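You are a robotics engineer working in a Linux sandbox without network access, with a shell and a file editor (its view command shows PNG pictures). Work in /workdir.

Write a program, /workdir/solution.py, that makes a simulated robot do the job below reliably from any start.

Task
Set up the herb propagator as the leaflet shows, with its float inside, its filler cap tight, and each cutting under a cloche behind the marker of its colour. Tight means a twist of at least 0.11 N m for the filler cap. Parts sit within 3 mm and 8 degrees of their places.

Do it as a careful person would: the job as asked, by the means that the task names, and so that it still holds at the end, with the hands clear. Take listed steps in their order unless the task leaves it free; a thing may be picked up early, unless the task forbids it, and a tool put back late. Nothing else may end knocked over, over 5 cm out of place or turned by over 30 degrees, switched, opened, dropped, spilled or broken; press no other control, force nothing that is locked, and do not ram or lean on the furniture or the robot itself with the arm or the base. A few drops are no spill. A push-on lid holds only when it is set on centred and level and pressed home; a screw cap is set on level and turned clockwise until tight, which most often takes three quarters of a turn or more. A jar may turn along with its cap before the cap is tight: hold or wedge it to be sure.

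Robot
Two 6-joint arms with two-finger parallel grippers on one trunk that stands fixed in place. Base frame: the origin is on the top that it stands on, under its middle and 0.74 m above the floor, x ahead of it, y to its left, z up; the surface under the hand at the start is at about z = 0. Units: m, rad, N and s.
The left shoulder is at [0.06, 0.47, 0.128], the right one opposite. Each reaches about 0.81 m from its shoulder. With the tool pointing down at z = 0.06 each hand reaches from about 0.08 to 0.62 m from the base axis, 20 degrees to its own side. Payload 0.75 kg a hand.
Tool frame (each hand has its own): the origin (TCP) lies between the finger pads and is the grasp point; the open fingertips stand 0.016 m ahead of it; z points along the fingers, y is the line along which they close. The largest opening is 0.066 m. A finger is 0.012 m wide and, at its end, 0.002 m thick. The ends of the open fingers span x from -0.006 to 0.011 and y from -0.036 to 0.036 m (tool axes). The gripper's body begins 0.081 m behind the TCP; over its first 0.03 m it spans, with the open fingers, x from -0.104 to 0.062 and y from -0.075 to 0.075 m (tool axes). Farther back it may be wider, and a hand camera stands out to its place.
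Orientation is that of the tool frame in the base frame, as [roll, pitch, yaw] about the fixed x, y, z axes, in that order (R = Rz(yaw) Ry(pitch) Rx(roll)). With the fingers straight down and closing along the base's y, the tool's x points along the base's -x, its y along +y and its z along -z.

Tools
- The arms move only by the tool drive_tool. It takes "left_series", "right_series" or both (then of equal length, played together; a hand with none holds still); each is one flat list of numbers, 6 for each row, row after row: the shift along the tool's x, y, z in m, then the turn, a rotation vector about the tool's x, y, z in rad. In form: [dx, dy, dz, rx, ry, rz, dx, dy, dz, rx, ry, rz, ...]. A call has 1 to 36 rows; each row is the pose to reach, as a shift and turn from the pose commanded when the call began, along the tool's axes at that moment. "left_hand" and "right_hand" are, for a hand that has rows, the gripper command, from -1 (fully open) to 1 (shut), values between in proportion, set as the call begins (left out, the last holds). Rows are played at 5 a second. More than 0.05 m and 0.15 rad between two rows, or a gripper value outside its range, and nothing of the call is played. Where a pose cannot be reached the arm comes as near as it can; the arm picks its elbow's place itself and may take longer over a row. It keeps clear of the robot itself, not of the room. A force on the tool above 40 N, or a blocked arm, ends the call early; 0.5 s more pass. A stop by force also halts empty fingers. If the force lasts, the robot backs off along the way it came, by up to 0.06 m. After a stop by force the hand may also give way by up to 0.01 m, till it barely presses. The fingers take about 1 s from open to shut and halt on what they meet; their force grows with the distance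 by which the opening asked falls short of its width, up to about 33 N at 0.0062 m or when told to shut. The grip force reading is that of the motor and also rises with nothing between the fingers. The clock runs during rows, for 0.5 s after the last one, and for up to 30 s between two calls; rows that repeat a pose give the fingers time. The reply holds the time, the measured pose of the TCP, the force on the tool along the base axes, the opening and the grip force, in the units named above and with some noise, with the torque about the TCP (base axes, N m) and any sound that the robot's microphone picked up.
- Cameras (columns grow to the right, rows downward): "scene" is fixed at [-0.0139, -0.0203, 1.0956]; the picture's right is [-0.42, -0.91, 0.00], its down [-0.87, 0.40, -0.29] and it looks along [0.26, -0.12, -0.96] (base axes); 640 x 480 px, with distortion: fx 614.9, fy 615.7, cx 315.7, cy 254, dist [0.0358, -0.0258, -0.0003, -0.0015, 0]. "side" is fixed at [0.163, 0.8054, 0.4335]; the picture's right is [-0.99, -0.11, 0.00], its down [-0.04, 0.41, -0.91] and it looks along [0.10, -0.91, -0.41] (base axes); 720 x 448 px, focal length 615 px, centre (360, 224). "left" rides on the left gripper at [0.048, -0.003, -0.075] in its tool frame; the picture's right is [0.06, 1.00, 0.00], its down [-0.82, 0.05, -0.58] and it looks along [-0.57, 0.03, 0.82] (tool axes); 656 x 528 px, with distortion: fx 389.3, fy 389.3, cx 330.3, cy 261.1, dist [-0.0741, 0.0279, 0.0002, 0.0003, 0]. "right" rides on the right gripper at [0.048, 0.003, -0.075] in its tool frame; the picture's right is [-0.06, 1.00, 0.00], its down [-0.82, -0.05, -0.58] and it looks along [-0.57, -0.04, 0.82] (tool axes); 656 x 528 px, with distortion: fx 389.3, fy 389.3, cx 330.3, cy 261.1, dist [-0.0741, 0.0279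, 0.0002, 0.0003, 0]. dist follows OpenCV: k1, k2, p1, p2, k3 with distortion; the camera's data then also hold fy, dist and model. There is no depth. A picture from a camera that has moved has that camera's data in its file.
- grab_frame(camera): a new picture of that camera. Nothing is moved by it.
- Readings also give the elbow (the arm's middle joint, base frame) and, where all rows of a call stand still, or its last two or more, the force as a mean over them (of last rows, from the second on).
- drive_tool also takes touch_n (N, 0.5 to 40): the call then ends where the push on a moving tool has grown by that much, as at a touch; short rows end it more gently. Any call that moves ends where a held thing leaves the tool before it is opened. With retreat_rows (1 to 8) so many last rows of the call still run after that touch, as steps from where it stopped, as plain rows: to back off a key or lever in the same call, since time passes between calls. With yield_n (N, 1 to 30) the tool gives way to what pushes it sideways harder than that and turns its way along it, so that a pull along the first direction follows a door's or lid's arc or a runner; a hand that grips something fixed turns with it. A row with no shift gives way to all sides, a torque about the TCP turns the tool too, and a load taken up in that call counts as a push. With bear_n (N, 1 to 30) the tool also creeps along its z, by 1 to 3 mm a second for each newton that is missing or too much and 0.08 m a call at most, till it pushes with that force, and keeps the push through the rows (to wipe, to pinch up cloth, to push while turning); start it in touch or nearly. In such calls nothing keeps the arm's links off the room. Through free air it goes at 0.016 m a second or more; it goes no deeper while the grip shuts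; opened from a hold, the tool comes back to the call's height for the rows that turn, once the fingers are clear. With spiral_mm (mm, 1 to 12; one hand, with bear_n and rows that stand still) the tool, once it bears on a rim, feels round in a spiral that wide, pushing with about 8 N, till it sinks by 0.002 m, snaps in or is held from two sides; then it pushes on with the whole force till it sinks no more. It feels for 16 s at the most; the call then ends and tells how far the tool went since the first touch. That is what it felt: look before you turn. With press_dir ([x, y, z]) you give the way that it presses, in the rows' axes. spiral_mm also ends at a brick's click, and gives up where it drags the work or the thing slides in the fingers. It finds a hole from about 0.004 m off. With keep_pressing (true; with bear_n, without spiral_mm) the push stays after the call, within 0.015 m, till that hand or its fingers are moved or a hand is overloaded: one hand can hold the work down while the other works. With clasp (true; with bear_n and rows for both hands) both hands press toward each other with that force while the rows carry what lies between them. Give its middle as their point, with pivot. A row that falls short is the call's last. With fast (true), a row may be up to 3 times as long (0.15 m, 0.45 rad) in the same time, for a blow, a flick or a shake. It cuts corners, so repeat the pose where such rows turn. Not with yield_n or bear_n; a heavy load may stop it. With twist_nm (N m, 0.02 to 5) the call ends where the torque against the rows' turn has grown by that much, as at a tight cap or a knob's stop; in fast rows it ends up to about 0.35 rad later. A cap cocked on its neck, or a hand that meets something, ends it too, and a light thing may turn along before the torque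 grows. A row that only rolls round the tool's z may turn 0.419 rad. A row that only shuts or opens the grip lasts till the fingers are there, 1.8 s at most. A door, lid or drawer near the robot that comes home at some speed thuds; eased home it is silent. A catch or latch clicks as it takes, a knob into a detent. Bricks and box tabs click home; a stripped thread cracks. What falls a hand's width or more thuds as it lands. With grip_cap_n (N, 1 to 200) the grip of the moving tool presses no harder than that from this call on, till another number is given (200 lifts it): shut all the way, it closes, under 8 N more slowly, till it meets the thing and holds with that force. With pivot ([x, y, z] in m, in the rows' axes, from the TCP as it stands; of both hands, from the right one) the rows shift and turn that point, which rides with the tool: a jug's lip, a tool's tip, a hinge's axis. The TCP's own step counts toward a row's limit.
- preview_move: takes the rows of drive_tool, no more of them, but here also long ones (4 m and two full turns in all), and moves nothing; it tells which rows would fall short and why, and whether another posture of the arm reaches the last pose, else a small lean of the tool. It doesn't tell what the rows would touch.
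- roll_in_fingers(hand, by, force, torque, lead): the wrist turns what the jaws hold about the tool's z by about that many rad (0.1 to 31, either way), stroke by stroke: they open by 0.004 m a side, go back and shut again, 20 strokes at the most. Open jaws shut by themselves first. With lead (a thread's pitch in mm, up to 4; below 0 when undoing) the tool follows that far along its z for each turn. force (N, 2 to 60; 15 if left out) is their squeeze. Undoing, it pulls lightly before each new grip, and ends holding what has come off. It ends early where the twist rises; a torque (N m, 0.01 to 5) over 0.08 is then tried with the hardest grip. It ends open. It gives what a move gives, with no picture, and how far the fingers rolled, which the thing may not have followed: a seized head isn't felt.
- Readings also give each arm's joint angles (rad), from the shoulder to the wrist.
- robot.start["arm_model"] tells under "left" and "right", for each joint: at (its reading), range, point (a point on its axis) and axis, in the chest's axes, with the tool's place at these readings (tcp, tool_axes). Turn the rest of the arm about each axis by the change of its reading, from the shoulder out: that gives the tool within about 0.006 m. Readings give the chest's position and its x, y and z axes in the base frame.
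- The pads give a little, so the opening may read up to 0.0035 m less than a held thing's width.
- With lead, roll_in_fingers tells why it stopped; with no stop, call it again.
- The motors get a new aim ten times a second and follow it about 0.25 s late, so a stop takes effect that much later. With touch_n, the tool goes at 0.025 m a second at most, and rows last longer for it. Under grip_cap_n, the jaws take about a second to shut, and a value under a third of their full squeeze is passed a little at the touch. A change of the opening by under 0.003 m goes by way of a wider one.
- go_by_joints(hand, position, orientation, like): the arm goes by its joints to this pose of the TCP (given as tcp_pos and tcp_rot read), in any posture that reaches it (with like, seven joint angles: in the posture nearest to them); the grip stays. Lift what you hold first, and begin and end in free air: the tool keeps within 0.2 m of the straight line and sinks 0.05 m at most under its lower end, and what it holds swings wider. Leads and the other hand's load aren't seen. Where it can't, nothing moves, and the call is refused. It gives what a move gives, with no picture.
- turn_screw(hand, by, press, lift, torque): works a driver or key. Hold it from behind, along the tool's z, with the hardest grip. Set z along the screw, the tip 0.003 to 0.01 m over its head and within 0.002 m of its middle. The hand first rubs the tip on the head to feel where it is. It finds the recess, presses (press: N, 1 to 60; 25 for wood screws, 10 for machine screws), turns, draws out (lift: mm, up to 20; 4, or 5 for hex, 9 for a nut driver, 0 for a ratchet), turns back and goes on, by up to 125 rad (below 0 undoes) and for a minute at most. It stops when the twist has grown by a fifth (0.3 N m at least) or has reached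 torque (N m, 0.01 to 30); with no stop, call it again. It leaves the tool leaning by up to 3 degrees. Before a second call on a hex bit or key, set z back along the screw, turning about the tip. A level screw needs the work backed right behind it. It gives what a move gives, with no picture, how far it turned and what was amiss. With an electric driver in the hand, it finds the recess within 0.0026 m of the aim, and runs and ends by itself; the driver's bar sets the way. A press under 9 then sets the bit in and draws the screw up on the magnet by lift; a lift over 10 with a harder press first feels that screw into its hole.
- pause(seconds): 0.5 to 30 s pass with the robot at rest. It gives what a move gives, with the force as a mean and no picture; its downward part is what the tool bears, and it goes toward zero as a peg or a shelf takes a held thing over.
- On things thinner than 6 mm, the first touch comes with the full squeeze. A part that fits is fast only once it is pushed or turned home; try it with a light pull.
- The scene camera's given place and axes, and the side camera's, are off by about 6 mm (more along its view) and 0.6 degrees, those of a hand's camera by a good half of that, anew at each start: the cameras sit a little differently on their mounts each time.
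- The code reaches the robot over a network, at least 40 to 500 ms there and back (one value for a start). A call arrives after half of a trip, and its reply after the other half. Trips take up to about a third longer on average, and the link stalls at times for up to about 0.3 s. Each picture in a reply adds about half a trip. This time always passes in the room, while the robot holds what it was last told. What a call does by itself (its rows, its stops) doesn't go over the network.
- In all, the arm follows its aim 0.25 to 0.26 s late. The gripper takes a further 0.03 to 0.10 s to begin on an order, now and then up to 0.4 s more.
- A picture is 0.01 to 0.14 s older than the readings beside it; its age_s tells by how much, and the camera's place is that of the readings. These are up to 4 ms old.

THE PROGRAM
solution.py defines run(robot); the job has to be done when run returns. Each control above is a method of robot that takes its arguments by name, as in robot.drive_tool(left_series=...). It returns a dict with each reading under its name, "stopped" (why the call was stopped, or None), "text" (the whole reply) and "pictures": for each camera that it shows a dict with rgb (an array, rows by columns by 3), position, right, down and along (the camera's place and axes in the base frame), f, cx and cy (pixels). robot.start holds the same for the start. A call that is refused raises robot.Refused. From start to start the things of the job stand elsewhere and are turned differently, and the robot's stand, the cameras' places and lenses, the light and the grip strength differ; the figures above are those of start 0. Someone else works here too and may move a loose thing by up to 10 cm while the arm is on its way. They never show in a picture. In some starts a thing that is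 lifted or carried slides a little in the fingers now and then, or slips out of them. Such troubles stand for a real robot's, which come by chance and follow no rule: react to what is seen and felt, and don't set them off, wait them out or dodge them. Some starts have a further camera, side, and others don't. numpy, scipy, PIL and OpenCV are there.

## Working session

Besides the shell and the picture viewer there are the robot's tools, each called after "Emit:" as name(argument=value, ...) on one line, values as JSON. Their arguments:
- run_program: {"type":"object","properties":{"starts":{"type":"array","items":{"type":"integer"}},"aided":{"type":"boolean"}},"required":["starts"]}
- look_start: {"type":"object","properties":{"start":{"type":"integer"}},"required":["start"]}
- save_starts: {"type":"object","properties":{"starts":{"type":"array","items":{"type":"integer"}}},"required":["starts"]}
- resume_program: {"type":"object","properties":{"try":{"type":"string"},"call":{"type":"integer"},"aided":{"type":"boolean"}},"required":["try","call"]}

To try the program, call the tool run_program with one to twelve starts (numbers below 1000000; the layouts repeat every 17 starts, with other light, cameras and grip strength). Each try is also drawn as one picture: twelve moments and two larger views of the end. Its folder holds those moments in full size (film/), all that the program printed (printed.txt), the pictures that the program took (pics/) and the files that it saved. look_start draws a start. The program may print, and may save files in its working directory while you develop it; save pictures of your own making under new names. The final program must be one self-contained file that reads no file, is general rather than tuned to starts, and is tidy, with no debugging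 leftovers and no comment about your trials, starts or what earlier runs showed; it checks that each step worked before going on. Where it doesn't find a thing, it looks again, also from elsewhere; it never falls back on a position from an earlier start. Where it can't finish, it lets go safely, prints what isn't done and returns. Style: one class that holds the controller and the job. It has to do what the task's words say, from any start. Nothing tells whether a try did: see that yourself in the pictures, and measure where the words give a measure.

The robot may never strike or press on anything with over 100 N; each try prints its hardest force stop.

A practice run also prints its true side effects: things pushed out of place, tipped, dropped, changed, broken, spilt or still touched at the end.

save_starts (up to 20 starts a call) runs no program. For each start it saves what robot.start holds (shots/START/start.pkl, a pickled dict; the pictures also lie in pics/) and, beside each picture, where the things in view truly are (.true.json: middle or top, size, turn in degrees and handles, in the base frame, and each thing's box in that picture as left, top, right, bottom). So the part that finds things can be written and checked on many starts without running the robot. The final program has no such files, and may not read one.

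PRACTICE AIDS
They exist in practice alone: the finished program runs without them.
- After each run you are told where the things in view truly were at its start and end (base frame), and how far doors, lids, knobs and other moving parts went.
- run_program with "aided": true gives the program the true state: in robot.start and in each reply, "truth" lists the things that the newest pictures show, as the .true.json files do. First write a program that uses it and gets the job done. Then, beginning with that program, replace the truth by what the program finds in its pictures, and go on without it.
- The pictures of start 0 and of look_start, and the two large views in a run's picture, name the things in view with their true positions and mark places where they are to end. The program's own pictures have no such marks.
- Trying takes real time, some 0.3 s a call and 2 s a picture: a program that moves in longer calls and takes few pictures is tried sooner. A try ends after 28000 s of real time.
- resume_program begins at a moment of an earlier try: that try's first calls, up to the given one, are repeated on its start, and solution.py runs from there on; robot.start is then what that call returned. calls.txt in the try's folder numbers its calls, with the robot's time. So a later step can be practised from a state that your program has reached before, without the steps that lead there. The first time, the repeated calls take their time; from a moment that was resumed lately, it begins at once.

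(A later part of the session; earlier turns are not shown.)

Emit:
run_program(starts=[1], aided=true)

```text
start 1: the program ran to its end; ended at 261 s after 160 calls; force stops 0; side effects: none; picture: runs/011_start1/film.png
truly, at the start (base frame, m): stoneware trough middle [0.205, -0.01, 0.031], turned 10.0 degrees; level float middle [0.162, 0.342, 0.048], turned -86.0 degrees; pot deck middle [0.342, 0.268, 0.034], turned -86.0 degrees; net pot middle [0.511, -0.354, 0.024], turned -77.0 degrees; basil cutting middle [0.263, -0.347, 0.047], turned -96.0 degrees; basil marker middle [0.182, -0.258, 0.034], turned -96.0 degrees; cloche middle [0.197, 0.271, 0.051], turned -86.0 degrees; net pot middle [0.224, -0.467, 0.024], turned -137.0 degrees; sage cutting middle [0.28, -0.188, 0.047], turned -96.0 degrees; sage marker middle [0.174, -0.333, 0.034], turned -96.0 degrees; cloche middle [0.163, 0.176, 0.051], turned -86.0 degrees; net pot middle [0.418, -0.479, 0.024], turned -137.0 degrees; oregano cutting middle [0.271, -0.267, 0.047], turned -96.0 degrees; oregano marker middle [0.19, -0.184, 0.034], turned -96.0 degrees; cloche middle [0.25, 0.187, 0.051], turned -86.0 degrees; filler cap middle [0.222, 0.346, 0.016], turned -86.0 degrees
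truly, at the end (base frame, m): stoneware trough middle [0.205, -0.01, 0.031], turned 10.0 degrees; level float middle [0.247, -0.032, 0.046], turned -113.0 degrees; pot deck middle [0.205, -0.011, 0.072], turned 10.0 degrees; net pot middle [0.511, -0.354, 0.024], turned -77.0 degrees; basil cutting middle [0.263, -0.347, 0.047], turned -96.0 degrees; basil marker middle [0.182, -0.258, 0.034], turned -96.0 degrees; cloche middle [0.197, 0.271, 0.051], turned -86.0 degrees; net pot middle [0.224, -0.467, 0.024], turned -137.0 degrees; sage cutting middle [0.28, -0.188, 0.047], turned -96.0 degrees; sage marker middle [0.174, -0.333, 0.034], turned -96.0 degrees; cloche middle [0.163, 0.176, 0.051], turned -86.0 degrees; net pot middle [0.418, -0.479, 0.024], turned -137.0 degrees; oregano cutting middle [0.271, -0.267, 0.047], turned -96.0 degrees; oregano marker middle [0.19, -0.184, 0.034], turned -96.0 degrees; cloche middle [0.25, 0.187, 0.051], turned -86.0 degrees; filler cap middle [0.174, -0.051, 0.09], turned 31.0 degrees
Stopping: dev stop.
time 261 calls 160 cpu 25
```

```bash
cd /workdir; cut -c1-190 runs/011_start1/trace.txt
```

```text
   2    4.5 == SNAP survey leaflet cpu 0
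   3    4.5   look#1 scene  trough:0.61/s0/e1.00 deck:0.99/s1/e1.00
   4   18.5    travel r [244 -29 277] w66.1
   5   18.5   look#2 right  trough:0.98/s2/e0.85 deck:0.91/s0/e0.19 chg[-0.8 1.0 0.0] tilt0.0 ERR[-5.3 -5.8 0.5]0
   6   25.3    travel r [295 -545 247] w66.1
   7   29.1    travel l [217 357 145] w66.0
   8   29.1   look#3 left  trough:0.80/s1/e0.22 deck:0.97/s1/e0.42 cap:0.98/s0/e1.00 chg[4.0 2.5 0.3] tilt0.3 ERR[-6.4 -3.0 -3.0]0
   9   33.9    travel l [298 287 281] w66.0
  10   33.9   look#4 left  trough:1.00/s1/e0.20 deck:0.95/s1/e0.98 chg[1.3 0.1 1.3] tilt0.2 ERR[-4.0 -1.6 -1.4]0
  11   37.0    travel l [296 548 248] w66.0
  12   40.2    travel r [273 -213 199] w66.1
  13   40.2   look#5 right  trough:0.78/s1/e0.34 deck:0.94/s1/e0.78 blue cutting:0.45/s2/e1.00 chg[-4.5 2.3 2.8] tilt0.5 ERR[-4.1 -4.1 2.7]0
  14   44.2    travel r [195 -273 182] w66.1
  15   44.2   look#6 right  trough:0.85/s1/e0.27 red marker:0.68/s0/e1.00 chg[-0.4 1.7 -0.3] tilt0.6 ERR[-5.4 -1.6 -0.4]1
  16   48.5    travel r [285 -257 199] w66.1
  17   48.5   look#7 right  yellow cutting:0.91/s1/e1.00 chg[2.3 -2.9 -2.2] tilt0.3 ERR[-5.6 -2.7 -2.1]0
  18   52.3    travel r [519 -368 177] w66.1
  19   52.3   look#8 right  deck:0.98/s0/e0.15 pot:1.00/s2/e1.00 chg[4.4 -0.4 -4.0] tilt0.1 ERR[-5.6 -1.6 -1.1]0
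  20   56.3    travel r [210 -488 179] w66.1
  21   56.3   look#9 right  trough:0.81/s1/e0.22 pot:1.00/s1/e1.00 chg[1.2 -0.6 -1.3] tilt0.3 ERR[-5.3 -1.4 1.7]0
  21   56.3  surveyed; missing [] doubt ['leaflet']
  22   59.5    travel r [297 -550 247] w66.1
  23   63.2    travel l [349 287 213] w66.0
  24   63.2   look#10 left  deck:0.97/s0/e0.80 chg[-0.1 -0.3 0.0] tilt0.1 ERR[-4.5 -1.3 -1.4]0
  25   68.0    travel l [234 298 175] w66.0
  26   68.0   look#11 left  deck:0.97/s2/e0.93 chg[0.2 0.2 0.4] tilt0.2 ERR[-4.3 -1.1 -1.0]0
  27   71.0    travel l [356 253 214] w66.0
  28   71.0   look#12 left  deck:0.95/s0/e0.90 chg[0.0 -0.0 -0.0] tilt0.2 ERR[-4.3 -1.1 -1.0]0
  29   74.2    travel l [223 -18 206] w66.0
  30   74.2   look#13 left  trough:0.79/s1/e0.79 chg[0.0 -0.6 -0.0] tilt0.0 ERR[-4.3 -1.6 0.5]0
  31   78.4    travel l [196 54 191] w66.0
  32   78.4   look#14 left  trough:0.84/s1/e0.89 chg[0.1 0.0 0.0] tilt0.0 ERR[-4.2 -1.5 0.5]0
  32   78.4 == SNAP survey float cpu 17
  32   78.4  surveyed; missing [] doubt ['leaflet']
  32   78.4  PLAN float left (0, 0, 0) 0.0 seat [158 341 46]
  33   82.0    travel l [159 341 146] w17.8
  34   82.0   look#15 left  deck:0.91/s1/e0.28 float:0.78/s0/e1.00 chg[0.2 -0.1 0.1] tilt0.1 ERR[-3.8 -1.3 -2.2]0
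  35   83.7     step l z110.3 miss [-0.4 0.7 0.3] 0.3 F [0.3 0.5 1.4] w17.8 g0
  36   84.7     step l z109.6 miss [-0.6 -0.1 -0.4] 0.4 F [-0.1 0.0 1.5] w17.8 g0
  37   85.6     step l z110.1 miss [-0.1 -0.9 0.1] 0.3 F [-1.1 0.7 -1.0] w17.8 g0
  38   86.6     step l z110.5 miss [-0.2 1.0 0.5] 0.4 F [0.5 -1.3 -0.3] w17.8 g0
  39   87.5     step l z110.5 miss [-0.2 1.2 0.5] 0.3 F [0.3 -0.9 0.4] w17.8 g0
  40   87.5   look#16 left  deck:0.93/s0/e0.23 float:0.86/s0/e1.00 chg[0.0 -0.1 -0.1] tilt0.1 ERR[-3.8 -1.4 -2.3]0
  41   88.8     step l z108.5 miss [-0.5 -0.6 -1.4] 0.4 F [0.1 -0.2 0.4] w17.8 g0
  42   89.8     step l z109.7 miss [0.0 0.1 -0.2] 0.3 F [-0.6 -0.4 -1.9] w17.8 g0
  43   90.7     step l z105.3 miss [0.5 0.2 0.1] 0.2 F [0.4 1.0 1.4] w17.8 g0
  44   91.6     step l z100.6 miss [0.8 0.0 -0.2] 0.0 F [0.1 -0.2 2.5] w17.8 g0
  45   92.5     step l z95.1 miss [-0.4 0.9 -1.0] 0.1 F [0.5 0.0 1.7] w17.8 g0
  46   93.4     step l z89.7 miss [-0.6 0.5 -0.9] 0.1 F [1.2 -0.7 1.2] w17.8 g0
  47   94.3     step l z85.2 miss [0.0 -0.1 -0.7] 0.0 F [0.2 -0.2 1.1] w17.8 g0
  47   94.3    advance left -0.7
  48   95.6    fingers 0.0 -> 7.0 g23
  49   96.8     step l z113.1 miss [-0.7 0.9 -1.0] 0.4 F [-0.7 -1.0 -1.8] w7.0 g23
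  50  102.1    travel l [244 -36 127] w6.6
  51  102.1   look#17 left  float:0.93/s0/e0.65 chg[0.2 -0.1 0.1] tilt0.9 ERR[-4.3 -1.2 -1.7]-0
  52  103.6     step l z111.8 miss [0.3 0.3 0.5] 0.2 F [0.9 0.0 0.9] w6.6 g23
  53  104.7     step l z109.9 miss [-0.8 -0.1 -1.4] 0.4 F [-0.9 3.2 -0.3] w6.6 g23
  54  105.6     step l z112.1 miss [0.5 -0.0 0.8] 0.1 F [0.8 -4.4 -1.4] w6.6 g22
  55  106.5     step l z108.8 miss [-0.1 0.4 -2.5] 0.1 F [2.6 -6.9 0.4] w6.6 g23
  56  107.4     step l z111.4 miss [-0.5 0.3 0.1] 0.2 F [-0.8 4.7 -1.4] w6.6 g23
  57  107.4   look#18 left  float:0.96/s0/e0.67 chg[-0.2 -0.0 1.2] tilt0.2 ERR[-4.8 -1.3 -1.9]0
  58  108.7     step l z112.2 miss [1.1 1.0 0.9] 0.2 F [-1.5 3.8 -0.2] w6.6 g23
  59  109.6     step l z110.3 miss [1.5 0.1 -1.0] 0.2 F [-0.9 5.2 -1.0] w6.6 g22
  60  110.5     step l z108.2 miss [-0.7 -0.1 -3.1] 0.4 F [3.1 -6.9 0.8] w6.6 g23
  61  111.5     step l z111.9 miss [0.2 -0.3 0.6] 0.3 F [0.3 -2.0 -1.2] w6.6 g23
  62  112.6     step l z114.4 miss [0.6 -0.7 3.1] 0.5 F [-1.9 3.7 0.0] w6.6 g23
  63  113.5     step l z109.5 miss [0.2 0.8 -0.4] 0.2 F [1.2 -0.7 1.5] w6.6 g22
  64  114.4     step l z102.0 miss [-0.2 0.2 -3.1] 0.4 F [0.4 0.0 1.0] w6.6 g22
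  65  115.3     step l z94.7 miss [-0.8 1.0 -2.8] 0.3 F [1.3 -4.0 0.3] w6.6 g22
  66  116.3     step l z89.1 miss [-0.2 0.9 -1.1] 0.3 F [1.2 -1.5 0.8] w6.6 g23
  67  117.2     step l z85.3 miss [-0.3 1.0 0.7] 0.3 F [0.6 -0.7 0.8] w6.6 g23
  68  118.1     step l z82.4 miss [0.1 -0.1 0.6] 0.2 F [0.5 -0.6 10.2] w6.6 g23
  68  118.1    advance left 0.7
  69  120.2    fingers 16.6 -> 16.8 g0
  70  121.7     step l z141.9 miss [0.1 -0.1 -1.0] 0.3 F [-2.4 5.0 -1.3] w16.8 g0
  71  121.7   look#19 left  float:0.99/s1/e0.76 chg[-0.1 0.9 -0.7] tilt0.2 ERR[-4.1 -1.9 -2.8]0
  72  125.5    travel l [224 -27 129] w66.1
  73  125.5   look#20 left  float:0.93/s1/e0.83 chg[0.1 0.5 0.7] tilt0.3 ERR[-4.0 -1.4 -2.1]0
  73  125.5  VERIFY float True [37.9 -29.2 4.1] rot [-0.2 -0.2 -35.8]
  73  125.5 == SNAP survey deck cpu 19
  73  125.5  surveyed; missing [] doubt ['leaflet']
  73  125.5  PLAN deck left (0, 0, 180) 0.3 seat [338 267 40]
  74  131.0    travel l [297 266 109] w21.0
  75  131.0   look#21 left  deck:1.00/s0/e0.48 chg[-0.0 -0.1 -0.0] tilt0.2 ERR[-4.1 -1.4 -0.9]0
  76  132.7     step l z73.1 miss [0.6 0.7 0.7] 0.3 F [-0.1 -0.1 1.5] w21.0 g0
  77  133.7     step l z72.2 miss [0.1 -0.2 -0.3] 0.5 F [-1.5 1.3 -0.2] w21.0 g0
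  78  133.7   look#22 left  deck:0.94/s0/e0.44 chg[-0.0 0.0 -0.0] tilt0.2 ERR[-4.1 -1.4 -1.0]0
  79  135.0     step l z72.1 miss [-0.4 1.5 -0.3] 0.3 F [3.3 -1.6 -1.6] w21.0 g0
  80  135.9     step l z72.2 miss [-0.8 0.5 -0.2] 0.1 F [-0.7 1.1 -0.2] w21.0 g0
  81  136.8     step l z73.3 miss [0.7 -0.4 0.9] 0.1 F [-2.1 2.2 -0.2] w21.0 g0
  82  137.8     step l z72.8 miss [0.2 -0.1 0.4] 0.1 F [1.3 -2.3 0.6] w21.0 g0
  83  138.7     step l z68.4 miss [-1.8 1.1 0.1] 0.3 F [-0.1 -0.1 0.5] w21.0 g0
  84  139.6     step l z63.4 miss [-0.1 0.5 -0.5] 0.3 F [-0.9 0.6 1.1] w21.0 g0
  85  140.5     step l z59.3 miss [1.0 0.5 0.4] 0.2 F [1.1 -1.1 1.5] w21.0 g0
  86  141.4     step l z54.1 miss [-0.6 0.5 -0.7] 0.1 F [0.0 -0.5 1.4] w21.0 g0
  87  142.3     step l z49.1 miss [-0.8 0.7 -0.5] 0.1 F [-0.4 0.2 1.2] w21.0 g0
  87  142.3    advance left 0.7
  88  143.5    fingers 0.0 -> 10.9 g33
  89  144.8     step l z77.3 miss [-0.6 1.2 -1.3] 0.4 F [1.3 -1.1 -4.3] w10.9 g33
  91  154.9    travel l [208 -50 129] w10.9
  92  154.9   look#23 left  deck:0.89/s0/e0.34 chg[-0.1 -0.3 -0.1] tilt0.2 ERR[-4.6 -0.5 -0.9]0
  93  156.8     step l z109.8 miss [-0.7 1.0 -6.3] 0.6 F [2.2 -5.3 -0.8] w10.9 g32
  94  157.7     step l z113.8 miss [1.0 1.1 -2.3] 0.4 F [0.5 -1.7 -3.7] w10.9 g34
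  95  158.7     step l z117.5 miss [1.7 -0.0 1.3] 0.3 F [1.5 -2.8 -2.3] w10.9 g33
  96  159.7     step l z119.3 miss [-0.8 -0.7 3.1] 0.4 F [-0.2 1.3 -1.3] w10.9 g33
  97  160.6     step l z114.6 miss [-0.6 0.3 -1.5] 0.1 F [-0.6 -0.5 -0.4] w10.9 g33
  98  160.6   look#24 left  deck:0.87/s0/e0.34 chg[0.7 -0.1 -0.2] tilt0.2 ERR[-4.1 -1.3 -0.2]0
  99  161.9     step l z113.1 miss [0.0 0.9 -3.0] 0.6 F [-0.9 5.1 -2.7] w10.9 g33
 100  162.9     step l z113.6 miss [-0.9 -1.1 -2.5] 0.3 F [1.0 -1.9 -2.2] w10.9 g33
 101  163.8     step l z114.0 miss [0.4 0.2 -2.1] 0.3 F [2.3 -7.0 -1.2] w10.9 g33
 102  164.7     step l z118.8 miss [-0.1 0.3 2.6] 0.1 F [0.3 -1.2 -3.2] w10.9 g32
 103  165.7     step l z118.5 miss [-0.1 -0.4 2.3] 0.3 F [0.3 -2.3 -1.9] w10.9 g33
 104  166.6     step l z112.5 miss [-0.2 1.2 -1.5] 0.2 F [-0.1 -1.3 -0.3] w10.9 g33
 105  167.5     step l z106.8 miss [-2.0 -0.1 -1.2] 0.3 F [-0.2 2.5 -0.4] w10.9 g34
 106  168.4     step l z101.5 miss [-1.6 0.6 -0.8] 0.5 F [0.1 -1.0 -1.0] w10.9 g33
 107  169.3     step l z92.0 miss [0.6 1.2 -5.0] 0.4 F [1.6 -6.7 -1.0] w10.9 g33
 108  170.2     step l z86.9 miss [-0.1 0.3 -0.6] 0.2 F [2.0 -6.2 0.5] w10.9 g33
 109  171.2     step l z86.7 miss [-0.1 0.4 1.0] 0.2 F [-0.5 -0.8 6.8] w10.9 g33
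 110  172.1     step l z86.4 miss [-0.1 -0.2 0.7] 0.2 F [-0.7 3.6 0.9] w10.9 g33
 110  172.1    advance left 0.7
 111  173.3    fingers 20.9 -> 21.2 g0
 112  174.9     step l z147.3 miss [-0.3 1.3 0.7] 0.1 F [0.9 -0.9 -2.8] w21.2 g0
 113  174.9   look#25 left  deck:0.93/s0/e0.46 chg[0.2 -0.5 0.6] tilt0.1 ERR[-4.1 -1.2 -0.9]0
 114  179.0    travel l [140 79 216] w66.0
 115  179.0   look#26 left  deck:0.95/s3/e0.93 chg[-0.1 0.2 0.1] tilt0.3 ERR[-4.1 -1.1 -0.7]0
 115  179.0  VERIFY deck True [-0.0 -0.6 67.8] rot [-0.3 0.0 -0.0]
 116  187.0    travel l [296 549 249] w66.0
 117  191.8    travel r [187 -40 254] w66.1
 118  191.8   look#27 right  deck:0.96/s1/e0.74 chg[-0.0 -0.1 0.2] tilt0.3 ERR[-4.2 -1.1 -0.6]0
 119  196.0    travel r [272 -36 240] w66.1
 120  196.0   look#28 right  deck:0.95/s3/e0.56 chg[0.1 0.0 0.0] tilt0.2 ERR[-4.1 -1.1 -0.6]0
 121  200.2    travel r [167 -65 244] w66.1
 122  200.2   look#29 right  deck:0.94/s2/e0.80 chg[-0.1 -0.1 0.1] tilt0.3 ERR[-4.2 -1.2 -0.5]0
 124  210.3    travel r [299 -51 226] w66.1
 125  210.3   look#30 right  deck:0.95/s1/e0.79 chg[0.0 -0.0 0.0] tilt0.3 ERR[-4.1 -1.3 -0.5]0
 125  210.3 == SNAP survey cap cpu 22
 125  210.3  surveyed; missing [] doubt ['leaflet']
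 125  210.3  PLAN cap left (0, 0, 0) 0.1 seat [218 344 14]
 126  215.8    travel r [296 -550 251] w66.1
 127  219.6    travel l [217 344 87] w40.3
 128  219.6   look#31 left  cap:0.98/s0/e1.00 chg[-0.1 -0.0 -0.3] tilt0.7 ERR[-4.1 -1.8 -1.9]1
 129  221.3     step l z50.3 miss [-0.0 0.2 0.3] 0.2 F [-0.2 -1.0 0.4] w40.3 g0
 130  221.3   look#32 left  cap:0.98/s0/e1.00 chg[-0.1 -0.1 -0.2] tilt0.8 ERR[-4.2 -1.9 -2.1]1
 131  222.7     step l z45.4 miss [-1.0 1.5 -0.2] 0.5 F [-0.5 -0.1 1.7] w40.3 g0
 132  223.6     step l z40.2 miss [0.2 0.3 -0.7] 0.1 F [0.0 -0.7 1.8] w40.3 g0
 133  224.6     step l z36.5 miss [-0.5 -0.2 0.8] 0.1 F [0.3 0.0 1.4] w40.3 g0
 134  225.5     step l z31.6 miss [-0.2 0.3 -0.4] 0.1 F [0.8 -0.3 0.8] w40.3 g0
 135  226.4     step l z27.4 miss [0.2 0.3 0.3] 0.1 F [0.1 -0.7 1.7] w40.3 g0
 136  227.3     step l z25.1 miss [-0.3 0.7 -0.8] 0.1 F [0.5 0.2 1.6] w40.3 g0
 136  227.3    advance left -0.8
 137  228.8    fingers 0.0 -> 28.6 g15
 138  230.0     step l z55.1 miss [-0.8 0.6 0.6] 0.2 F [-0.4 -1.2 -1.5] w28.6 g16
 139  236.4    travel l [172 -51 127] w28.6
 140  236.4   look#33 left  deck:0.98/s1/e0.39 cap:0.94/s0/e0.65 chg[0.1 -0.0 0.3] tilt0.4 ERR[-4.4 -0.5 -1.3]-1
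 141  238.0     step l z111.3 miss [0.7 1.0 0.6] 0.2 F [-0.2 0.3 1.0] w28.6 g15
 142  238.9     step l z109.0 miss [-0.7 0.5 -1.7] 0.3 F [0.0 4.1 -0.8] w28.6 g15
 143  239.9     step l z113.6 miss [0.7 -2.3 2.9] 0.5 F [-0.1 0.3 -1.4] w28.6 g15
 144  240.8     step l z112.1 miss [1.1 -1.3 1.4] 0.4 F [1.4 -6.1 -0.7] w28.6 g15
 145  241.7     step l z109.7 miss [0.4 1.2 -1.0] 0.2 F [2.7 -5.9 0.0] w28.6 g16
 146  241.7   look#34 left  deck:0.96/s1/e0.36 cap:0.94/s0/e0.65 chg[-0.1 -0.0 0.1] tilt0.2 ERR[-3.9 -1.0 -1.7]-1
 147  243.1     step l z113.5 miss [0.3 1.1 2.8] 0.2 F [-1.1 3.2 -0.3] w28.6 g16
 148  244.1     step l z109.5 miss [-1.1 0.1 -1.2] 0.2 F [-0.1 -1.6 1.1] w28.6 g16
 149  245.1     step l z110.5 miss [0.1 0.0 -0.2] 0.1 F [0.0 -1.8 -1.3] w28.6 g15
 150  246.0     step l z104.8 miss [-0.2 0.4 -1.2] 0.2 F [0.4 -1.5 1.4] w28.6 g15
 151  246.9     step l z101.3 miss [0.9 1.3 1.0] 0.2 F [-0.1 2.6 0.9] w28.6 g15
 152  247.8     step l z98.5 miss [0.6 0.4 1.7] 0.2 F [0.5 2.1 6.5] w28.7 g16
 153  248.7     step l z98.2 miss [0.5 0.5 2.0] 0.3 F [0.7 -0.8 12.1] w28.5 g16
 154  249.7     step l z98.3 miss [0.5 0.5 2.1] 0.3 F [-0.2 4.3 4.5] w28.5 g15
 154  249.7    advance left 2.1
 155  251.2    fingers 38.5 -> 38.9 g0
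 156  252.7     step l z163.6 miss [-3.3 -0.5 6.2] 0.6 F [-0.7 1.3 -0.9] w38.9 g0
 157  252.7   look#35 left  deck:0.97/s1/e0.63 cap:0.94/s0/e1.00 chg[-0.1 -0.4 -0.2] tilt1.0 ERR[-3.8 -1.1 -2.4]1
 158  255.0    travel l [163 -45 152] w65.9
 159  255.0   look#36 left  deck:0.95/s0/e0.55 cap:1.00/s0/e1.00 chg[0.1 -0.1 0.5] tilt1.2 ERR[-3.7 -1.2 -2.0]1
 159  255.0  VERIFY cap True [-36.9 -34.1 13.0] rot [-1.2 -0.8 107.7]
 160  261.2    travel l [297 548 247] w65.9
```

View /workdir/runs/011_start1/film.png

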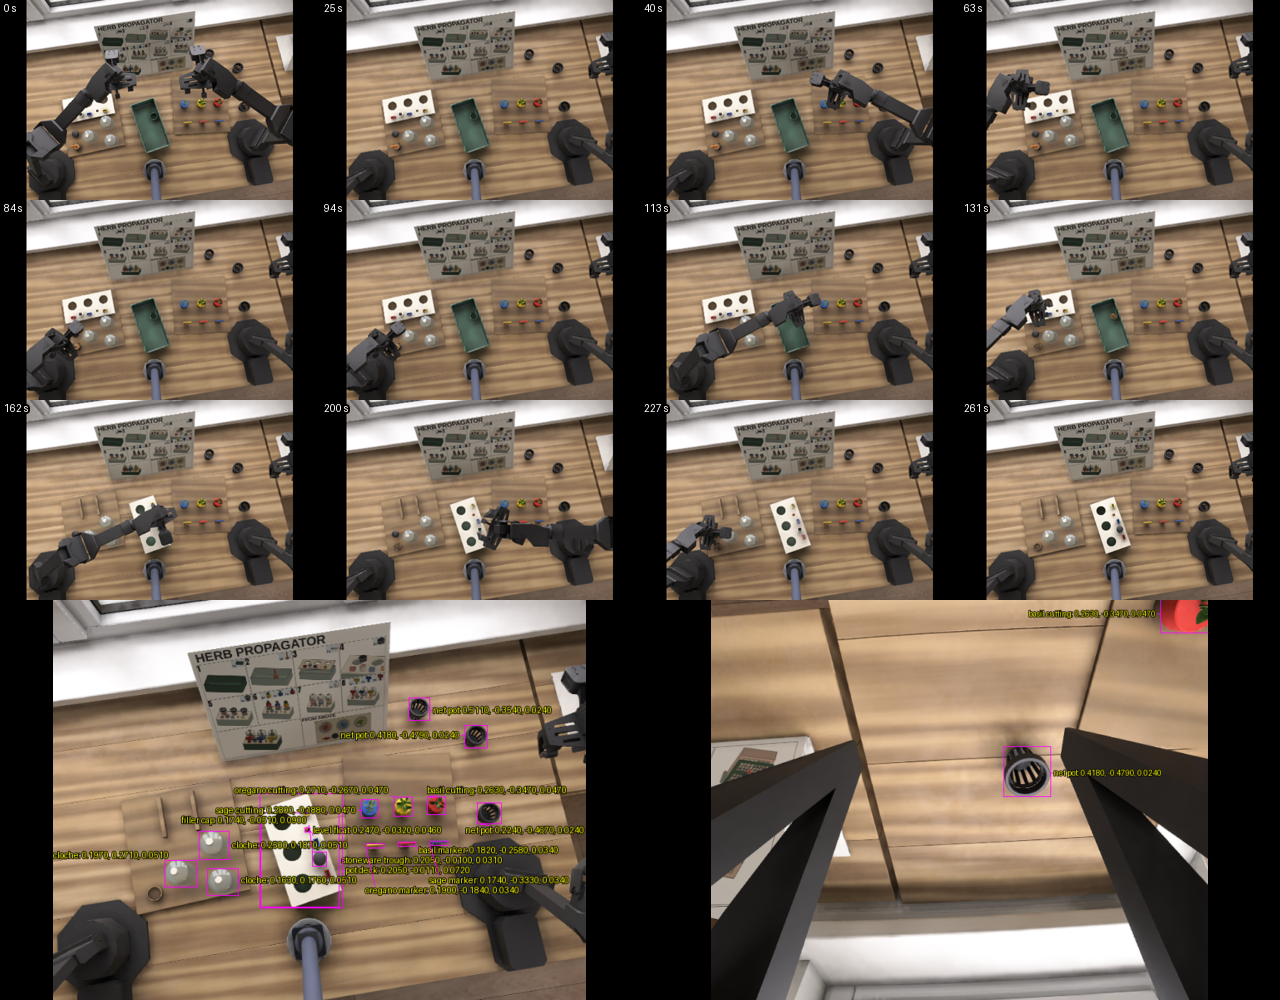

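```bash
cd /workdir; cat > solution.py <<'EOF'
def run(robot):
    print(robot.start['left_tcp_pos'], robot.start['left_joint angles'])
    r=robot.roll_in_fingers(hand='left',by=12,force=15,torque=0.2,lead=3)
    print(r['text']); print({k:v for k,v in r.items() if not k.startswith(('left','right','text','chest'))})
EOF
sed -n 150,158p runs/011_start1/calls.txt | cut -c1-150
```

```text
150 246.0 s drive_tool
151 246.9 s drive_tool
152 247.8 s drive_tool
153 248.7 s drive_tool
154 249.7 s drive_tool
155 251.2 s drive_tool
156 252.7 s drive_tool
157 252.9 s grab_frame
158 255.0 s drive_tool
```

Emit:
resume_program(try="011_start1", call=154, aided=true)

```text
start 1: the program ran to its end; ended at 312 s after 1 calls; force stops 0; side effects: none; picture: runs/012_start1/film.png
truly, at the start (base frame, m): stoneware trough middle [0.205, -0.01, 0.031], turned 10.0 degrees; level float middle [0.162, 0.342, 0.048], turned -86.0 degrees; pot deck middle [0.342, 0.268, 0.034], turned -86.0 degrees; net pot middle [0.511, -0.354, 0.024], turned -77.0 degrees; basil cutting middle [0.263, -0.347, 0.047], turned -96.0 degrees; basil marker middle [0.182, -0.258, 0.034], turned -96.0 degrees; cloche middle [0.197, 0.271, 0.051], turned -86.0 degrees; net pot middle [0.224, -0.467, 0.024], turned -137.0 degrees; sage cutting middle [0.28, -0.188, 0.047], turned -96.0 degrees; sage marker middle [0.174, -0.333, 0.034], turned -96.0 degrees; cloche middle [0.163, 0.176, 0.051], turned -86.0 degrees; net pot middle [0.418, -0.479, 0.024], turned -137.0 degrees; oregano cutting middle [0.271, -0.267, 0.047], turned -96.0 degrees; oregano marker middle [0.19, -0.184, 0.034], turned -96.0 degrees; cloche middle [0.25, 0.187, 0.051], turned -86.0 degrees; filler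 cap middle [0.222, 0.346, 0.016], turned -86.0 degrees
truly, at the end (base frame, m): stoneware trough middle [0.205, -0.01, 0.031], turned 10.0 degrees; pot deck middle [0.204, -0.011, 0.072], turned 10.0 degrees; net pot middle [0.511, -0.354, 0.024], turned -77.0 degrees; basil cutting middle [0.263, -0.347, 0.047], turned -96.0 degrees; basil marker middle [0.182, -0.258, 0.034], turned -96.0 degrees; cloche middle [0.197, 0.271, 0.051], turned -86.0 degrees; net pot middle [0.224, -0.467, 0.024], turned -137.0 degrees; sage cutting middle [0.28, -0.188, 0.047], turned -96.0 degrees; sage marker middle [0.174, -0.333, 0.034], turned -96.0 degrees; cloche middle [0.163, 0.176, 0.051], turned -86.0 degrees; net pot middle [0.418, -0.479, 0.024], turned -137.0 degrees; oregano cutting middle [0.271, -0.267, 0.047], turned -96.0 degrees; oregano marker middle [0.19, -0.184, 0.034], turned -96.0 degrees; cloche middle [0.25, 0.187, 0.051], turned -86.0 degrees; filler cap middle [0.174, -0.051, 0.085], turned 144.0 degrees; parts board middle [0.271, -0.268, 0.012], turned -96.0 degrees
[0.0001, -0.0, 0.1279]
chest axes: [[1.0, 0.0, 0.0], [0.0, 1.0, 0.0], [0.0, 0.0, 1.0]]
fingers rolled: 10.647
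strokes: 8
{'stopped': None, 't': 311.9, 'fingers rolled': 10.647, 'strokes': 8, 'truth': [{'name': 'stoneware trough', 'centre': [0.205, -0.01, 0.031], 'size': [0.236, 0.118, 0.062], 'yaw': 10.0, 'tilt': 0, 'foot_top_z': [0.0, 0.062]}, {'name': 'level float', 'centre': [0.247, -0.032, 0.046], 'size': [0.028, 0.028, 0.08], 'yaw': -113.0, 'tilt': 0, 'foot_top_z': [0.006, 0.086]}, {'name': 'pot deck', 'centre': [0.204, -0.011, 0.072], 'size': [0.236, 0.118, 0.033], 'yaw': 10.0, 'tilt': 0, 'foot_top_z': [0.055, 0.088]}, {'name': 'net pot', 'centre': [0.511, -0.354, 0.024], 'size': [0.049, 0.049, 0.048], 'yaw': -77.0, 'tilt': 0, 'foot_top_z': [0.0, 0.048]}, {'name': 'basil cutting', 'centre': [0.263, -0.347, 0.047], 'size': [0.039, 0.039, 0.074], 'yaw': -96.0, 'tilt': 0, 'foot_top_z': [0.01, 0.084]}, {'name': 'basil marker', 'centre': [0.182, -0.258, 0.034], 'size': [0.038, 0.004, 0.052], 'yaw': -96.0, 'tilt': 0, 'foot_top_z': [0.008, 0.06]}, {'name': 'cloche', 'centre': [0.197, 0.271, 0.051], 'size': [0.058, 0.058, 0.086], 'yaw': -86.0, 'tilt': 0, 'foot_top_z': [0.008, 0.094]}, {'name': 'net pot', 'centre': [0.224, -0.467, 0.024], 'size': [0.049, 0.049, 0.048], 'yaw': -137.0, 'tilt': 0, 'foot_top_z': [0.0, 0.048]}, {'name': 'sage cutting', 'centre': [0.28, -0.188, 0.047], 'size': [0.039, 0.039, 0.074], 'yaw': -96.0, 'tilt': 0, 'foot_top_z': [0.01, 0.084]}, {'name': 'sage marker', 'centre': [0.174, -0.333, 0.034], 'size': [0.038, 0.004, 0.052], 'yaw': -96.0, 'tilt': 0, 'foot_top_z': [0.008, 0.06]}, {'name': 'cloche', 'centre': [0.163, 0.176, 0.051], 'size': [0.058, 0.058, 0.086], 'yaw': -86.0, 'tilt': 0, 'foot_top_z': [0.008, 0.094]}, {'name': 'net pot', 'centre': [0.418, -0.479, 0.024], 'size': [0.049, 0.049, 0.048], 'yaw': -137.0, 'tilt': 0, 'foot_top_z': [0.0, 0.048]}, {'name':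 'oregano cutting', 'centre': [0.271, -0.267, 0.047], 'size': [0.039, 0.039, 0.074], 'yaw': -96.0, 'tilt': 0, 'foot_top_z': [0.01, 0.084]}, {'name': 'oregano marker', 'centre': [0.19, -0.184, 0.034], 'size': [0.038, 0.004, 0.052], 'yaw': -96.0, 'tilt': 0, 'foot_top_z': [0.008, 0.06]}, {'name': 'cloche', 'centre': [0.25, 0.187, 0.051], 'size': [0.058, 0.058, 0.086], 'yaw': -86.0, 'tilt': 0, 'foot_top_z': [0.008, 0.094]}, {'name': 'filler cap', 'centre': [0.174, -0.051, 0.085], 'size': [0.03, 0.03, 0.015], 'yaw': 144.0, 'tilt': 0, 'foot_top_z': [0.078, 0.093]}], 'pictures': {}}
```

```bash
cd /workdir; cut -c1-400 runs/012_start1/printed.txt | head -14; cat runs/012_start1/calls.txt | tail -3; ls runs/012_start1 runs/012_start1/pics
```

```text
[0.1731, -0.0547, 0.096] [1.361, 0.677, 0.0, 0.991, -0.005, 1.454, 1.662]
t: 311.9
left_tcp_pos: [0.1699, -0.0549, 0.1023]
left_tcp_rot: [-3.133, -0.007, -0.876]
left_force: [0.7, -2.7, 1.9]
left_mean force: [0.73, -3.11, 1.59]
left_ft_torque: [0.04, 0.01, -0.01]
left_width: 0.0442
left_grasp_force: 0.1
left_joint angles: [1.368, 0.689, 0.0, 0.948, -0.01, 1.503, -2.649]
left_elbow: [0.1083, 0.238, 0.321]
right_tcp_pos: [0.2981, -0.5508, 0.2503]
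right_tcp_rot: [3.14, 0.002, 3.138]
right_force: [0.0, -0.5, -0.4]
153 248.7 s drive_tool
154 249.7 s drive_tool
155 311.9 s roll_in_fingers
runs/012_start1:
calls.txt
film
film.png
printed.txt
solution.pyls: cannot access 'runs/012_start1/pics': No such file or directory
```

```bash
cd /workdir; cut -c1-300 runs/012_start1/printed.txt | sed -n 15,30p
```

```text
right_mean force: [0.06, -0.22, 0.03]
right_ft_torque: [0.02, 0.0, 0.01]
right_width: 0.0661
right_grasp_force: 0.1
right_joint angles: [-0.328, -0.354, 0.0, 1.859, 0.002, 1.637, -0.326]
right_elbow: [0.0132, -0.4562, 0.43]
chest position: [0.0001, -0.0, 0.1279]
chest axes: [[1.0, 0.0, 0.0], [0.0, 1.0, 0.0], [0.0, 0.0, 1.0]]
fingers rolled: 10.647
strokes: 8
{'stopped': None, 't': 311.9, 'fingers rolled': 10.647, 'strokes': 8, 'truth': [{'name': 'stoneware trough', 'centre': [0.205, -0.01, 0.031], 'size': [0.236, 0.118, 0.062], 'yaw': 10.0, 'tilt': 0, 'foot_top_z': [0.0, 0.062]}, {'name': 'level float', 'centre': [0.247, -0.032, 0.046], 'size': [0.028, 
```

```bash
cd /workdir; cat > solution.py <<'EOF'
def run(robot):
    for i in range(4):
        r=robot.roll_in_fingers(hand='left',by=6,force=15,torque=0.2,lead=3)
        print({k:v for k,v in r.items() if not k.startswith(('left','right','text','chest','truth'))}, r['left_tcp_pos'], r['left_joint angles'][-1], r['left_width'],[(x['centre'],x['yaw']) for x in r['truth'] if x['name'] in('filler cap','pot deck')])
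EOF
```

```text
(no output)
```

Emit:
resume_program(try="012_start1", call=155, aided=true)

```text
start 1: the program ran to its end; ended at 379 s after 4 calls; force stops 0; side effects: none; picture: runs/013_start1/film.png
truly, at the start (base frame, m): stoneware trough middle [0.205, -0.01, 0.031], turned 10.0 degrees; level float middle [0.162, 0.342, 0.048], turned -86.0 degrees; pot deck middle [0.342, 0.268, 0.034], turned -86.0 degrees; net pot middle [0.511, -0.354, 0.024], turned -77.0 degrees; basil cutting middle [0.263, -0.347, 0.047], turned -96.0 degrees; basil marker middle [0.182, -0.258, 0.034], turned -96.0 degrees; cloche middle [0.197, 0.271, 0.051], turned -86.0 degrees; net pot middle [0.224, -0.467, 0.024], turned -137.0 degrees; sage cutting middle [0.28, -0.188, 0.047], turned -96.0 degrees; sage marker middle [0.174, -0.333, 0.034], turned -96.0 degrees; cloche middle [0.163, 0.176, 0.051], turned -86.0 degrees; net pot middle [0.418, -0.479, 0.024], turned -137.0 degrees; oregano cutting middle [0.271, -0.267, 0.047], turned -96.0 degrees; oregano marker middle [0.19, -0.184, 0.034], turned -96.0 degrees; cloche middle [0.25, 0.187, 0.051], turned -86.0 degrees; filler cap middle [0.222, 0.346, 0.016], turned -86.0 degrees
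truly, at the end (base frame, m): stoneware trough middle [0.205, -0.01, 0.031], turned 10.0 degrees; level float middle [0.247, -0.032, 0.046], turned -113.0 degrees; pot deck middle [0.204, -0.01, 0.072], turned 10.0 degrees; net pot middle [0.511, -0.354, 0.024], turned -77.0 degrees; basil cutting middle [0.263, -0.347, 0.047], turned -96.0 degrees; basil marker middle [0.182, -0.258, 0.034], turned -96.0 degrees; cloche middle [0.197, 0.271, 0.051], turned -86.0 degrees; net pot middle [0.224, -0.467, 0.024], turned -137.0 degrees; sage cutting middle [0.28, -0.188, 0.047], turned -96.0 degrees; sage marker middle [0.174, -0.333, 0.034], turned -96.0 degrees; cloche middle [0.163, 0.176, 0.051], turned -86.0 degrees; net pot middle [0.418, -0.479, 0.024], turned -137.0 degrees; oregano cutting middle [0.271, -0.267, 0.047], turned -96.0 degrees; oregano marker middle [0.19, -0.184, 0.034], turned -96.0 degrees; cloche middle [0.25, 0.187, 0.051], turned -86.0 degrees; filler cap middle [0.173, -0.05, 0.085], turned 30.0 degrees
{'stopped': 'the twist at the wrist rose to the torque asked for', 't': 338.3, 'fingers rolled': 2.112, 'strokes': 3, 'pictures': {}} [0.1706, -0.0548, 0.0984] -1.112 0.0446 [([0.205, -0.01, 0.072], 10.0), ([0.174, -0.05, 0.085], 30.0)]
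{'stopped': 'the twist at the wrist rose to the torque asked for', 't': 351.6, 'fingers rolled': 0.087, 'strokes': 2, 'pictures': {}} [0.1714, -0.0541, 0.0943] -1.269 0.0446 [([0.204, -0.01, 0.072], 10.0), ([0.173, -0.051, 0.085], 32.0)]
{'stopped': 'the twist at the wrist rose to the torque asked for', 't': 364.8, 'fingers rolled': 0.122, 'strokes': 2, 'pictures': {}} [0.1743, -0.0533, 0.0942] -1.447 0.0445 [([0.204, -0.01, 0.072], 10.0), ([0.173, -0.05, 0.085], 31.0)]
{'stopped': 'the twist at the wrist rose to the torque asked for', 't': 379.0, 'fingers rolled': 0.087, 'strokes': 2, 'pictures': {}} [0.1796, -0.0529, 0.0957] -1.801 0.0445 [([0.204, -0.01, 0.072], 10.0), ([0.173, -0.05, 0.085], 30.0)]
```

```bash
cd /workdir; cat > solution.py <<'EOF'
import numpy as np
def run(robot):
    def tr(r): return [(x['centre'][2],x['yaw']) for x in r['truth'] if x['name'] in('filler cap','pot deck')]
    def extra(r): return {k:v for k,v in r.items() if not k.startswith(('left','right','text','chest','truth','pic')) and v}
    s=robot.start
    r=robot.drive_tool(left_series=[0,0,0.003,0,0,0]*2,left_hand=1,grip_cap_n=200)
    print(r['left_width'],r['left_grasp_force'],r['left_ft_torque'])
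    for d in [0.01]*6+[0.02]*12+[-0.04]*10:
        r=robot.drive_tool(left_series=[0,0,0,0,0,d]*2)
        print(d,r['left_joint angles'][-1],r['left_ft_torque'][2],tr(r),extra(r))
EOF
```

```text
(no output)
```

Emit:
resume_program(try="013_start1", call=156, aided=true)

```text
start 1: the program ran to its end; ended at 371 s after 29 calls; force stops 0; side effects: prop cap is still touched; picture: runs/014_start1/film.png
truly, at the start (base frame, m): stoneware trough middle [0.205, -0.01, 0.031], turned 10.0 degrees; level float middle [0.162, 0.342, 0.048], turned -86.0 degrees; pot deck middle [0.342, 0.268, 0.034], turned -86.0 degrees; net pot middle [0.511, -0.354, 0.024], turned -77.0 degrees; basil cutting middle [0.263, -0.347, 0.047], turned -96.0 degrees; basil marker middle [0.182, -0.258, 0.034], turned -96.0 degrees; cloche middle [0.197, 0.271, 0.051], turned -86.0 degrees; net pot middle [0.224, -0.467, 0.024], turned -137.0 degrees; sage cutting middle [0.28, -0.188, 0.047], turned -96.0 degrees; sage marker middle [0.174, -0.333, 0.034], turned -96.0 degrees; cloche middle [0.163, 0.176, 0.051], turned -86.0 degrees; net pot middle [0.418, -0.479, 0.024], turned -137.0 degrees; oregano cutting middle [0.271, -0.267, 0.047], turned -96.0 degrees; oregano marker middle [0.19, -0.184, 0.034], turned -96.0 degrees; cloche middle [0.25, 0.187, 0.051], turned -86.0 degrees; filler cap middle [0.222, 0.346, 0.016], turned -86.0 degrees
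truly, at the end (base frame, m): stoneware trough middle [0.205, -0.01, 0.031], turned 10.0 degrees; level float middle [0.247, -0.032, 0.046], turned -113.0 degrees; pot deck middle [0.205, -0.01, 0.072], turned 11.0 degrees; net pot middle [0.511, -0.354, 0.024], turned -77.0 degrees; basil cutting middle [0.263, -0.347, 0.047], turned -96.0 degrees; basil marker middle [0.182, -0.258, 0.034], turned -96.0 degrees; cloche middle [0.197, 0.271, 0.051], turned -86.0 degrees; net pot middle [0.224, -0.467, 0.024], turned -137.0 degrees; sage cutting middle [0.28, -0.188, 0.047], turned -96.0 degrees; sage marker middle [0.174, -0.333, 0.034], turned -96.0 degrees; cloche middle [0.163, 0.176, 0.051], turned -86.0 degrees; net pot middle [0.418, -0.479, 0.024], turned -137.0 degrees; oregano cutting middle [0.271, -0.267, 0.047], turned -96.0 degrees; oregano marker middle [0.19, -0.184, 0.034], turned -96.0 degrees; cloche middle [0.25, 0.187, 0.051], turned -86.0 degrees; filler cap middle [0.174, -0.051, 0.085], turned 49.0 degrees
0.028 33.3 [0.31, 0.14, -0.03]
0.01 -1.105 0.07 [(0.072, 10.0), (0.085, 30.0)] {'t': 340.5}
0.01 -1.105 0.14 [(0.072, 10.0), (0.085, 30.0)] {'t': 341.6}
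0.01 -1.11 0.12 [(0.072, 10.0), (0.085, 30.0)] {'t': 342.8}
0.01 -1.112 0.24 [(0.072, 10.0), (0.085, 30.0)] {'t': 344.1}
0.01 -1.114 0.32 [(0.072, 10.0), (0.085, 30.0)] {'t': 345.2}
0.01 -1.114 0.42 [(0.072, 10.0), (0.085, 30.0)] {'t': 346.3}
0.02 -1.138 0.39 [(0.072, 10.0), (0.085, 30.0)] {'t': 347.4}
0.02 -1.15 0.43 [(0.072, 10.0), (0.085, 30.0)] {'t': 348.5}
0.02 -1.171 0.41 [(0.072, 10.0), (0.085, 30.0)] {'t': 349.6}
0.02 -1.192 0.4 [(0.072, 10.0), (0.085, 30.0)] {'t': 350.8}
0.02 -1.213 0.36 [(0.072, 10.0), (0.085, 30.0)] {'t': 351.9}
0.02 -1.236 0.37 [(0.072, 10.0), (0.085, 30.0)] {'t': 353.0}
0.02 -1.258 0.36 [(0.072, 10.0), (0.085, 30.0)] {'t': 354.1}
0.02 -1.274 0.4 [(0.072, 10.0), (0.085, 30.0)] {'t': 355.2}
0.02 -1.293 0.39 [(0.072, 10.0), (0.085, 30.0)] {'t': 356.4}
0.02 -1.314 0.4 [(0.072, 10.0), (0.085, 30.0)] {'t': 357.5}
0.02 -1.332 0.4 [(0.072, 10.0), (0.085, 30.0)] {'t': 358.6}
0.02 -1.353 0.36 [(0.072, 10.0), (0.085, 30.0)] {'t': 359.7}
-0.04 -1.354 0.12 [(0.072, 10.0), (0.085, 30.0)] {'t': 360.8}
-0.04 -1.34 -0.07 [(0.072, 10.0), (0.085, 31.0)] {'t': 361.9}
-0.04 -1.311 -0.19 [(0.072, 10.0), (0.085, 32.0)] {'t': 363.0}
-0.04 -1.274 -0.2 [(0.072, 10.0), (0.085, 34.0)] {'t': 364.1}
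-0.04 -1.234 -0.24 [(0.072, 10.0), (0.085, 37.0)] {'t': 365.3}
-0.04 -1.194 -0.18 [(0.072, 11.0), (0.085, 39.0)] {'t': 366.4}
-0.04 -1.152 -0.2 [(0.072, 11.0), (0.085, 41.0)] {'t': 367.5}
-0.04 -1.105 -0.15 [(0.072, 11.0), (0.085, 44.0)] {'t': 368.6}
-0.04 -1.07 -0.13 [(0.072, 11.0), (0.085, 46.0)] {'t': 369.7}
-0.04 -1.023 -0.17 [(0.072, 11.0), (0.085, 49.0)] {'t': 370.8}
```

```bash
cd /workdir; cat > solution.py <<'EOF'
import numpy as np
def run(robot):
    def tr(r): return [x['yaw'] for x in r['truth'] if x['name'] in('filler cap',)][0]
    for seq in ([-0.07]*24,[0.07]*22+[0.035]*20):
        out=[]
        for d in seq:
            r=robot.drive_tool(left_series=[0,0,0,0,0,d]*2)
            T=[r['left_ft_torque'][2]]+[robot.pause(seconds=0.5)['left_ft_torque'][2] for _ in range(2)]
            out.append('%d:%.2f'%(tr(r),np.mean(T)))
        print(' '.join(out))
EOF
```

```text
(no output)
```

Emit:
resume_program(try="014_start1", call=175, aided=true)

```text
start 1: the program ran to its end; ended at 594 s after 198 calls; force stops 0; side effects: prop cap is still touched; picture: runs/015_start1/film.png
truly, at the start (base frame, m): stoneware trough middle [0.205, -0.01, 0.031], turned 10.0 degrees; level float middle [0.162, 0.342, 0.048], turned -86.0 degrees; pot deck middle [0.342, 0.268, 0.034], turned -86.0 degrees; net pot middle [0.511, -0.354, 0.024], turned -77.0 degrees; basil cutting middle [0.263, -0.347, 0.047], turned -96.0 degrees; basil marker middle [0.182, -0.258, 0.034], turned -96.0 degrees; cloche middle [0.197, 0.271, 0.051], turned -86.0 degrees; net pot middle [0.224, -0.467, 0.024], turned -137.0 degrees; sage cutting middle [0.28, -0.188, 0.047], turned -96.0 degrees; sage marker middle [0.174, -0.333, 0.034], turned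 -96.0 degrees; cloche middle [0.163, 0.176, 0.051], turned -86.0 degrees; net pot middle [0.418, -0.479, 0.024], turned -137.0 degrees; oregano cutting middle [0.271, -0.267, 0.047], turned -96.0 degrees; oregano marker middle [0.19, -0.184, 0.034], turned -96.0 degrees; cloche middle [0.25, 0.187, 0.051], turned -86.0 degrees; filler cap middle [0.222, 0.346, 0.016], turned -86.0 degrees
truly, at the end (base frame, m): stoneware trough middle [0.205, -0.01, 0.031], turned 10.0 degrees; level float middle [0.247, -0.032, 0.046], turned -114.0 degrees; pot deck middle [0.204, -0.009, 0.072], turned 10.0 degrees; net pot middle [0.511, -0.354, 0.024], turned -77.0 degrees; basil cutting middle [0.263, -0.347, 0.047], turned -96.0 degrees; basil marker middle [0.182, -0.258, 0.034], turned -96.0 degrees; cloche middle [0.197, 0.271, 0.051], turned -86.0 degrees; net pot middle [0.224, -0.467, 0.024], turned -137.0 degrees; sage cutting middle [0.28, -0.188, 0.047], turned -96.0 degrees; sage marker middle [0.174, -0.333, 0.034], turned -96.0 degrees; cloche middle [0.163, 0.176, 0.051], turned -86.0 degrees; net pot middle [0.418, -0.479, 0.024], turned -137.0 degrees; oregano cutting middle [0.271, -0.267, 0.047], turned -96.0 degrees; oregano marker middle [0.19, -0.184, 0.034], turned -96.0 degrees; cloche middle [0.25, 0.187, 0.051], turned -86.0 degrees; filler cap middle [0.172, -0.049, 0.085], turned 30.0 degrees
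30:-0.11 33:-0.22 37:-0.20 41:-0.18 46:-0.13 50:-0.11 54:-0.06 59:-0.04 62:-0.04 67:-0.02 70:-0.02 75:-0.04 78:-0.03 83:-0.04 87:-0.07 90:-0.06 95:-0.02 99:-0.01 102:-0.03 107:-0.04 111:-0.03 115:-0.05 119:-0.02 123:-0.02
119:0.04 115:0.04 112:0.03 107:0.02 103:0.03 100:0.02 95:0.04 91:0.04 87:0.04 83:0.03 79:0.01 75:0.02 71:0.03 67:0.03 63:0.03 59:0.03 55:0.05 52:0.09 48:0.11 44:0.15 40:0.18 37:0.21 35:0.21 32:0.20 30:0.20 30:0.40 30:0.43 30:0.44 30:0.46 30:0.46 30:0.27 30:0.32 30:0.22 30:0.22 30:0.26 30:0.31 30:0.34 30:0.19 30:0.27 30:0.07 30:0.16 30:0.03
```

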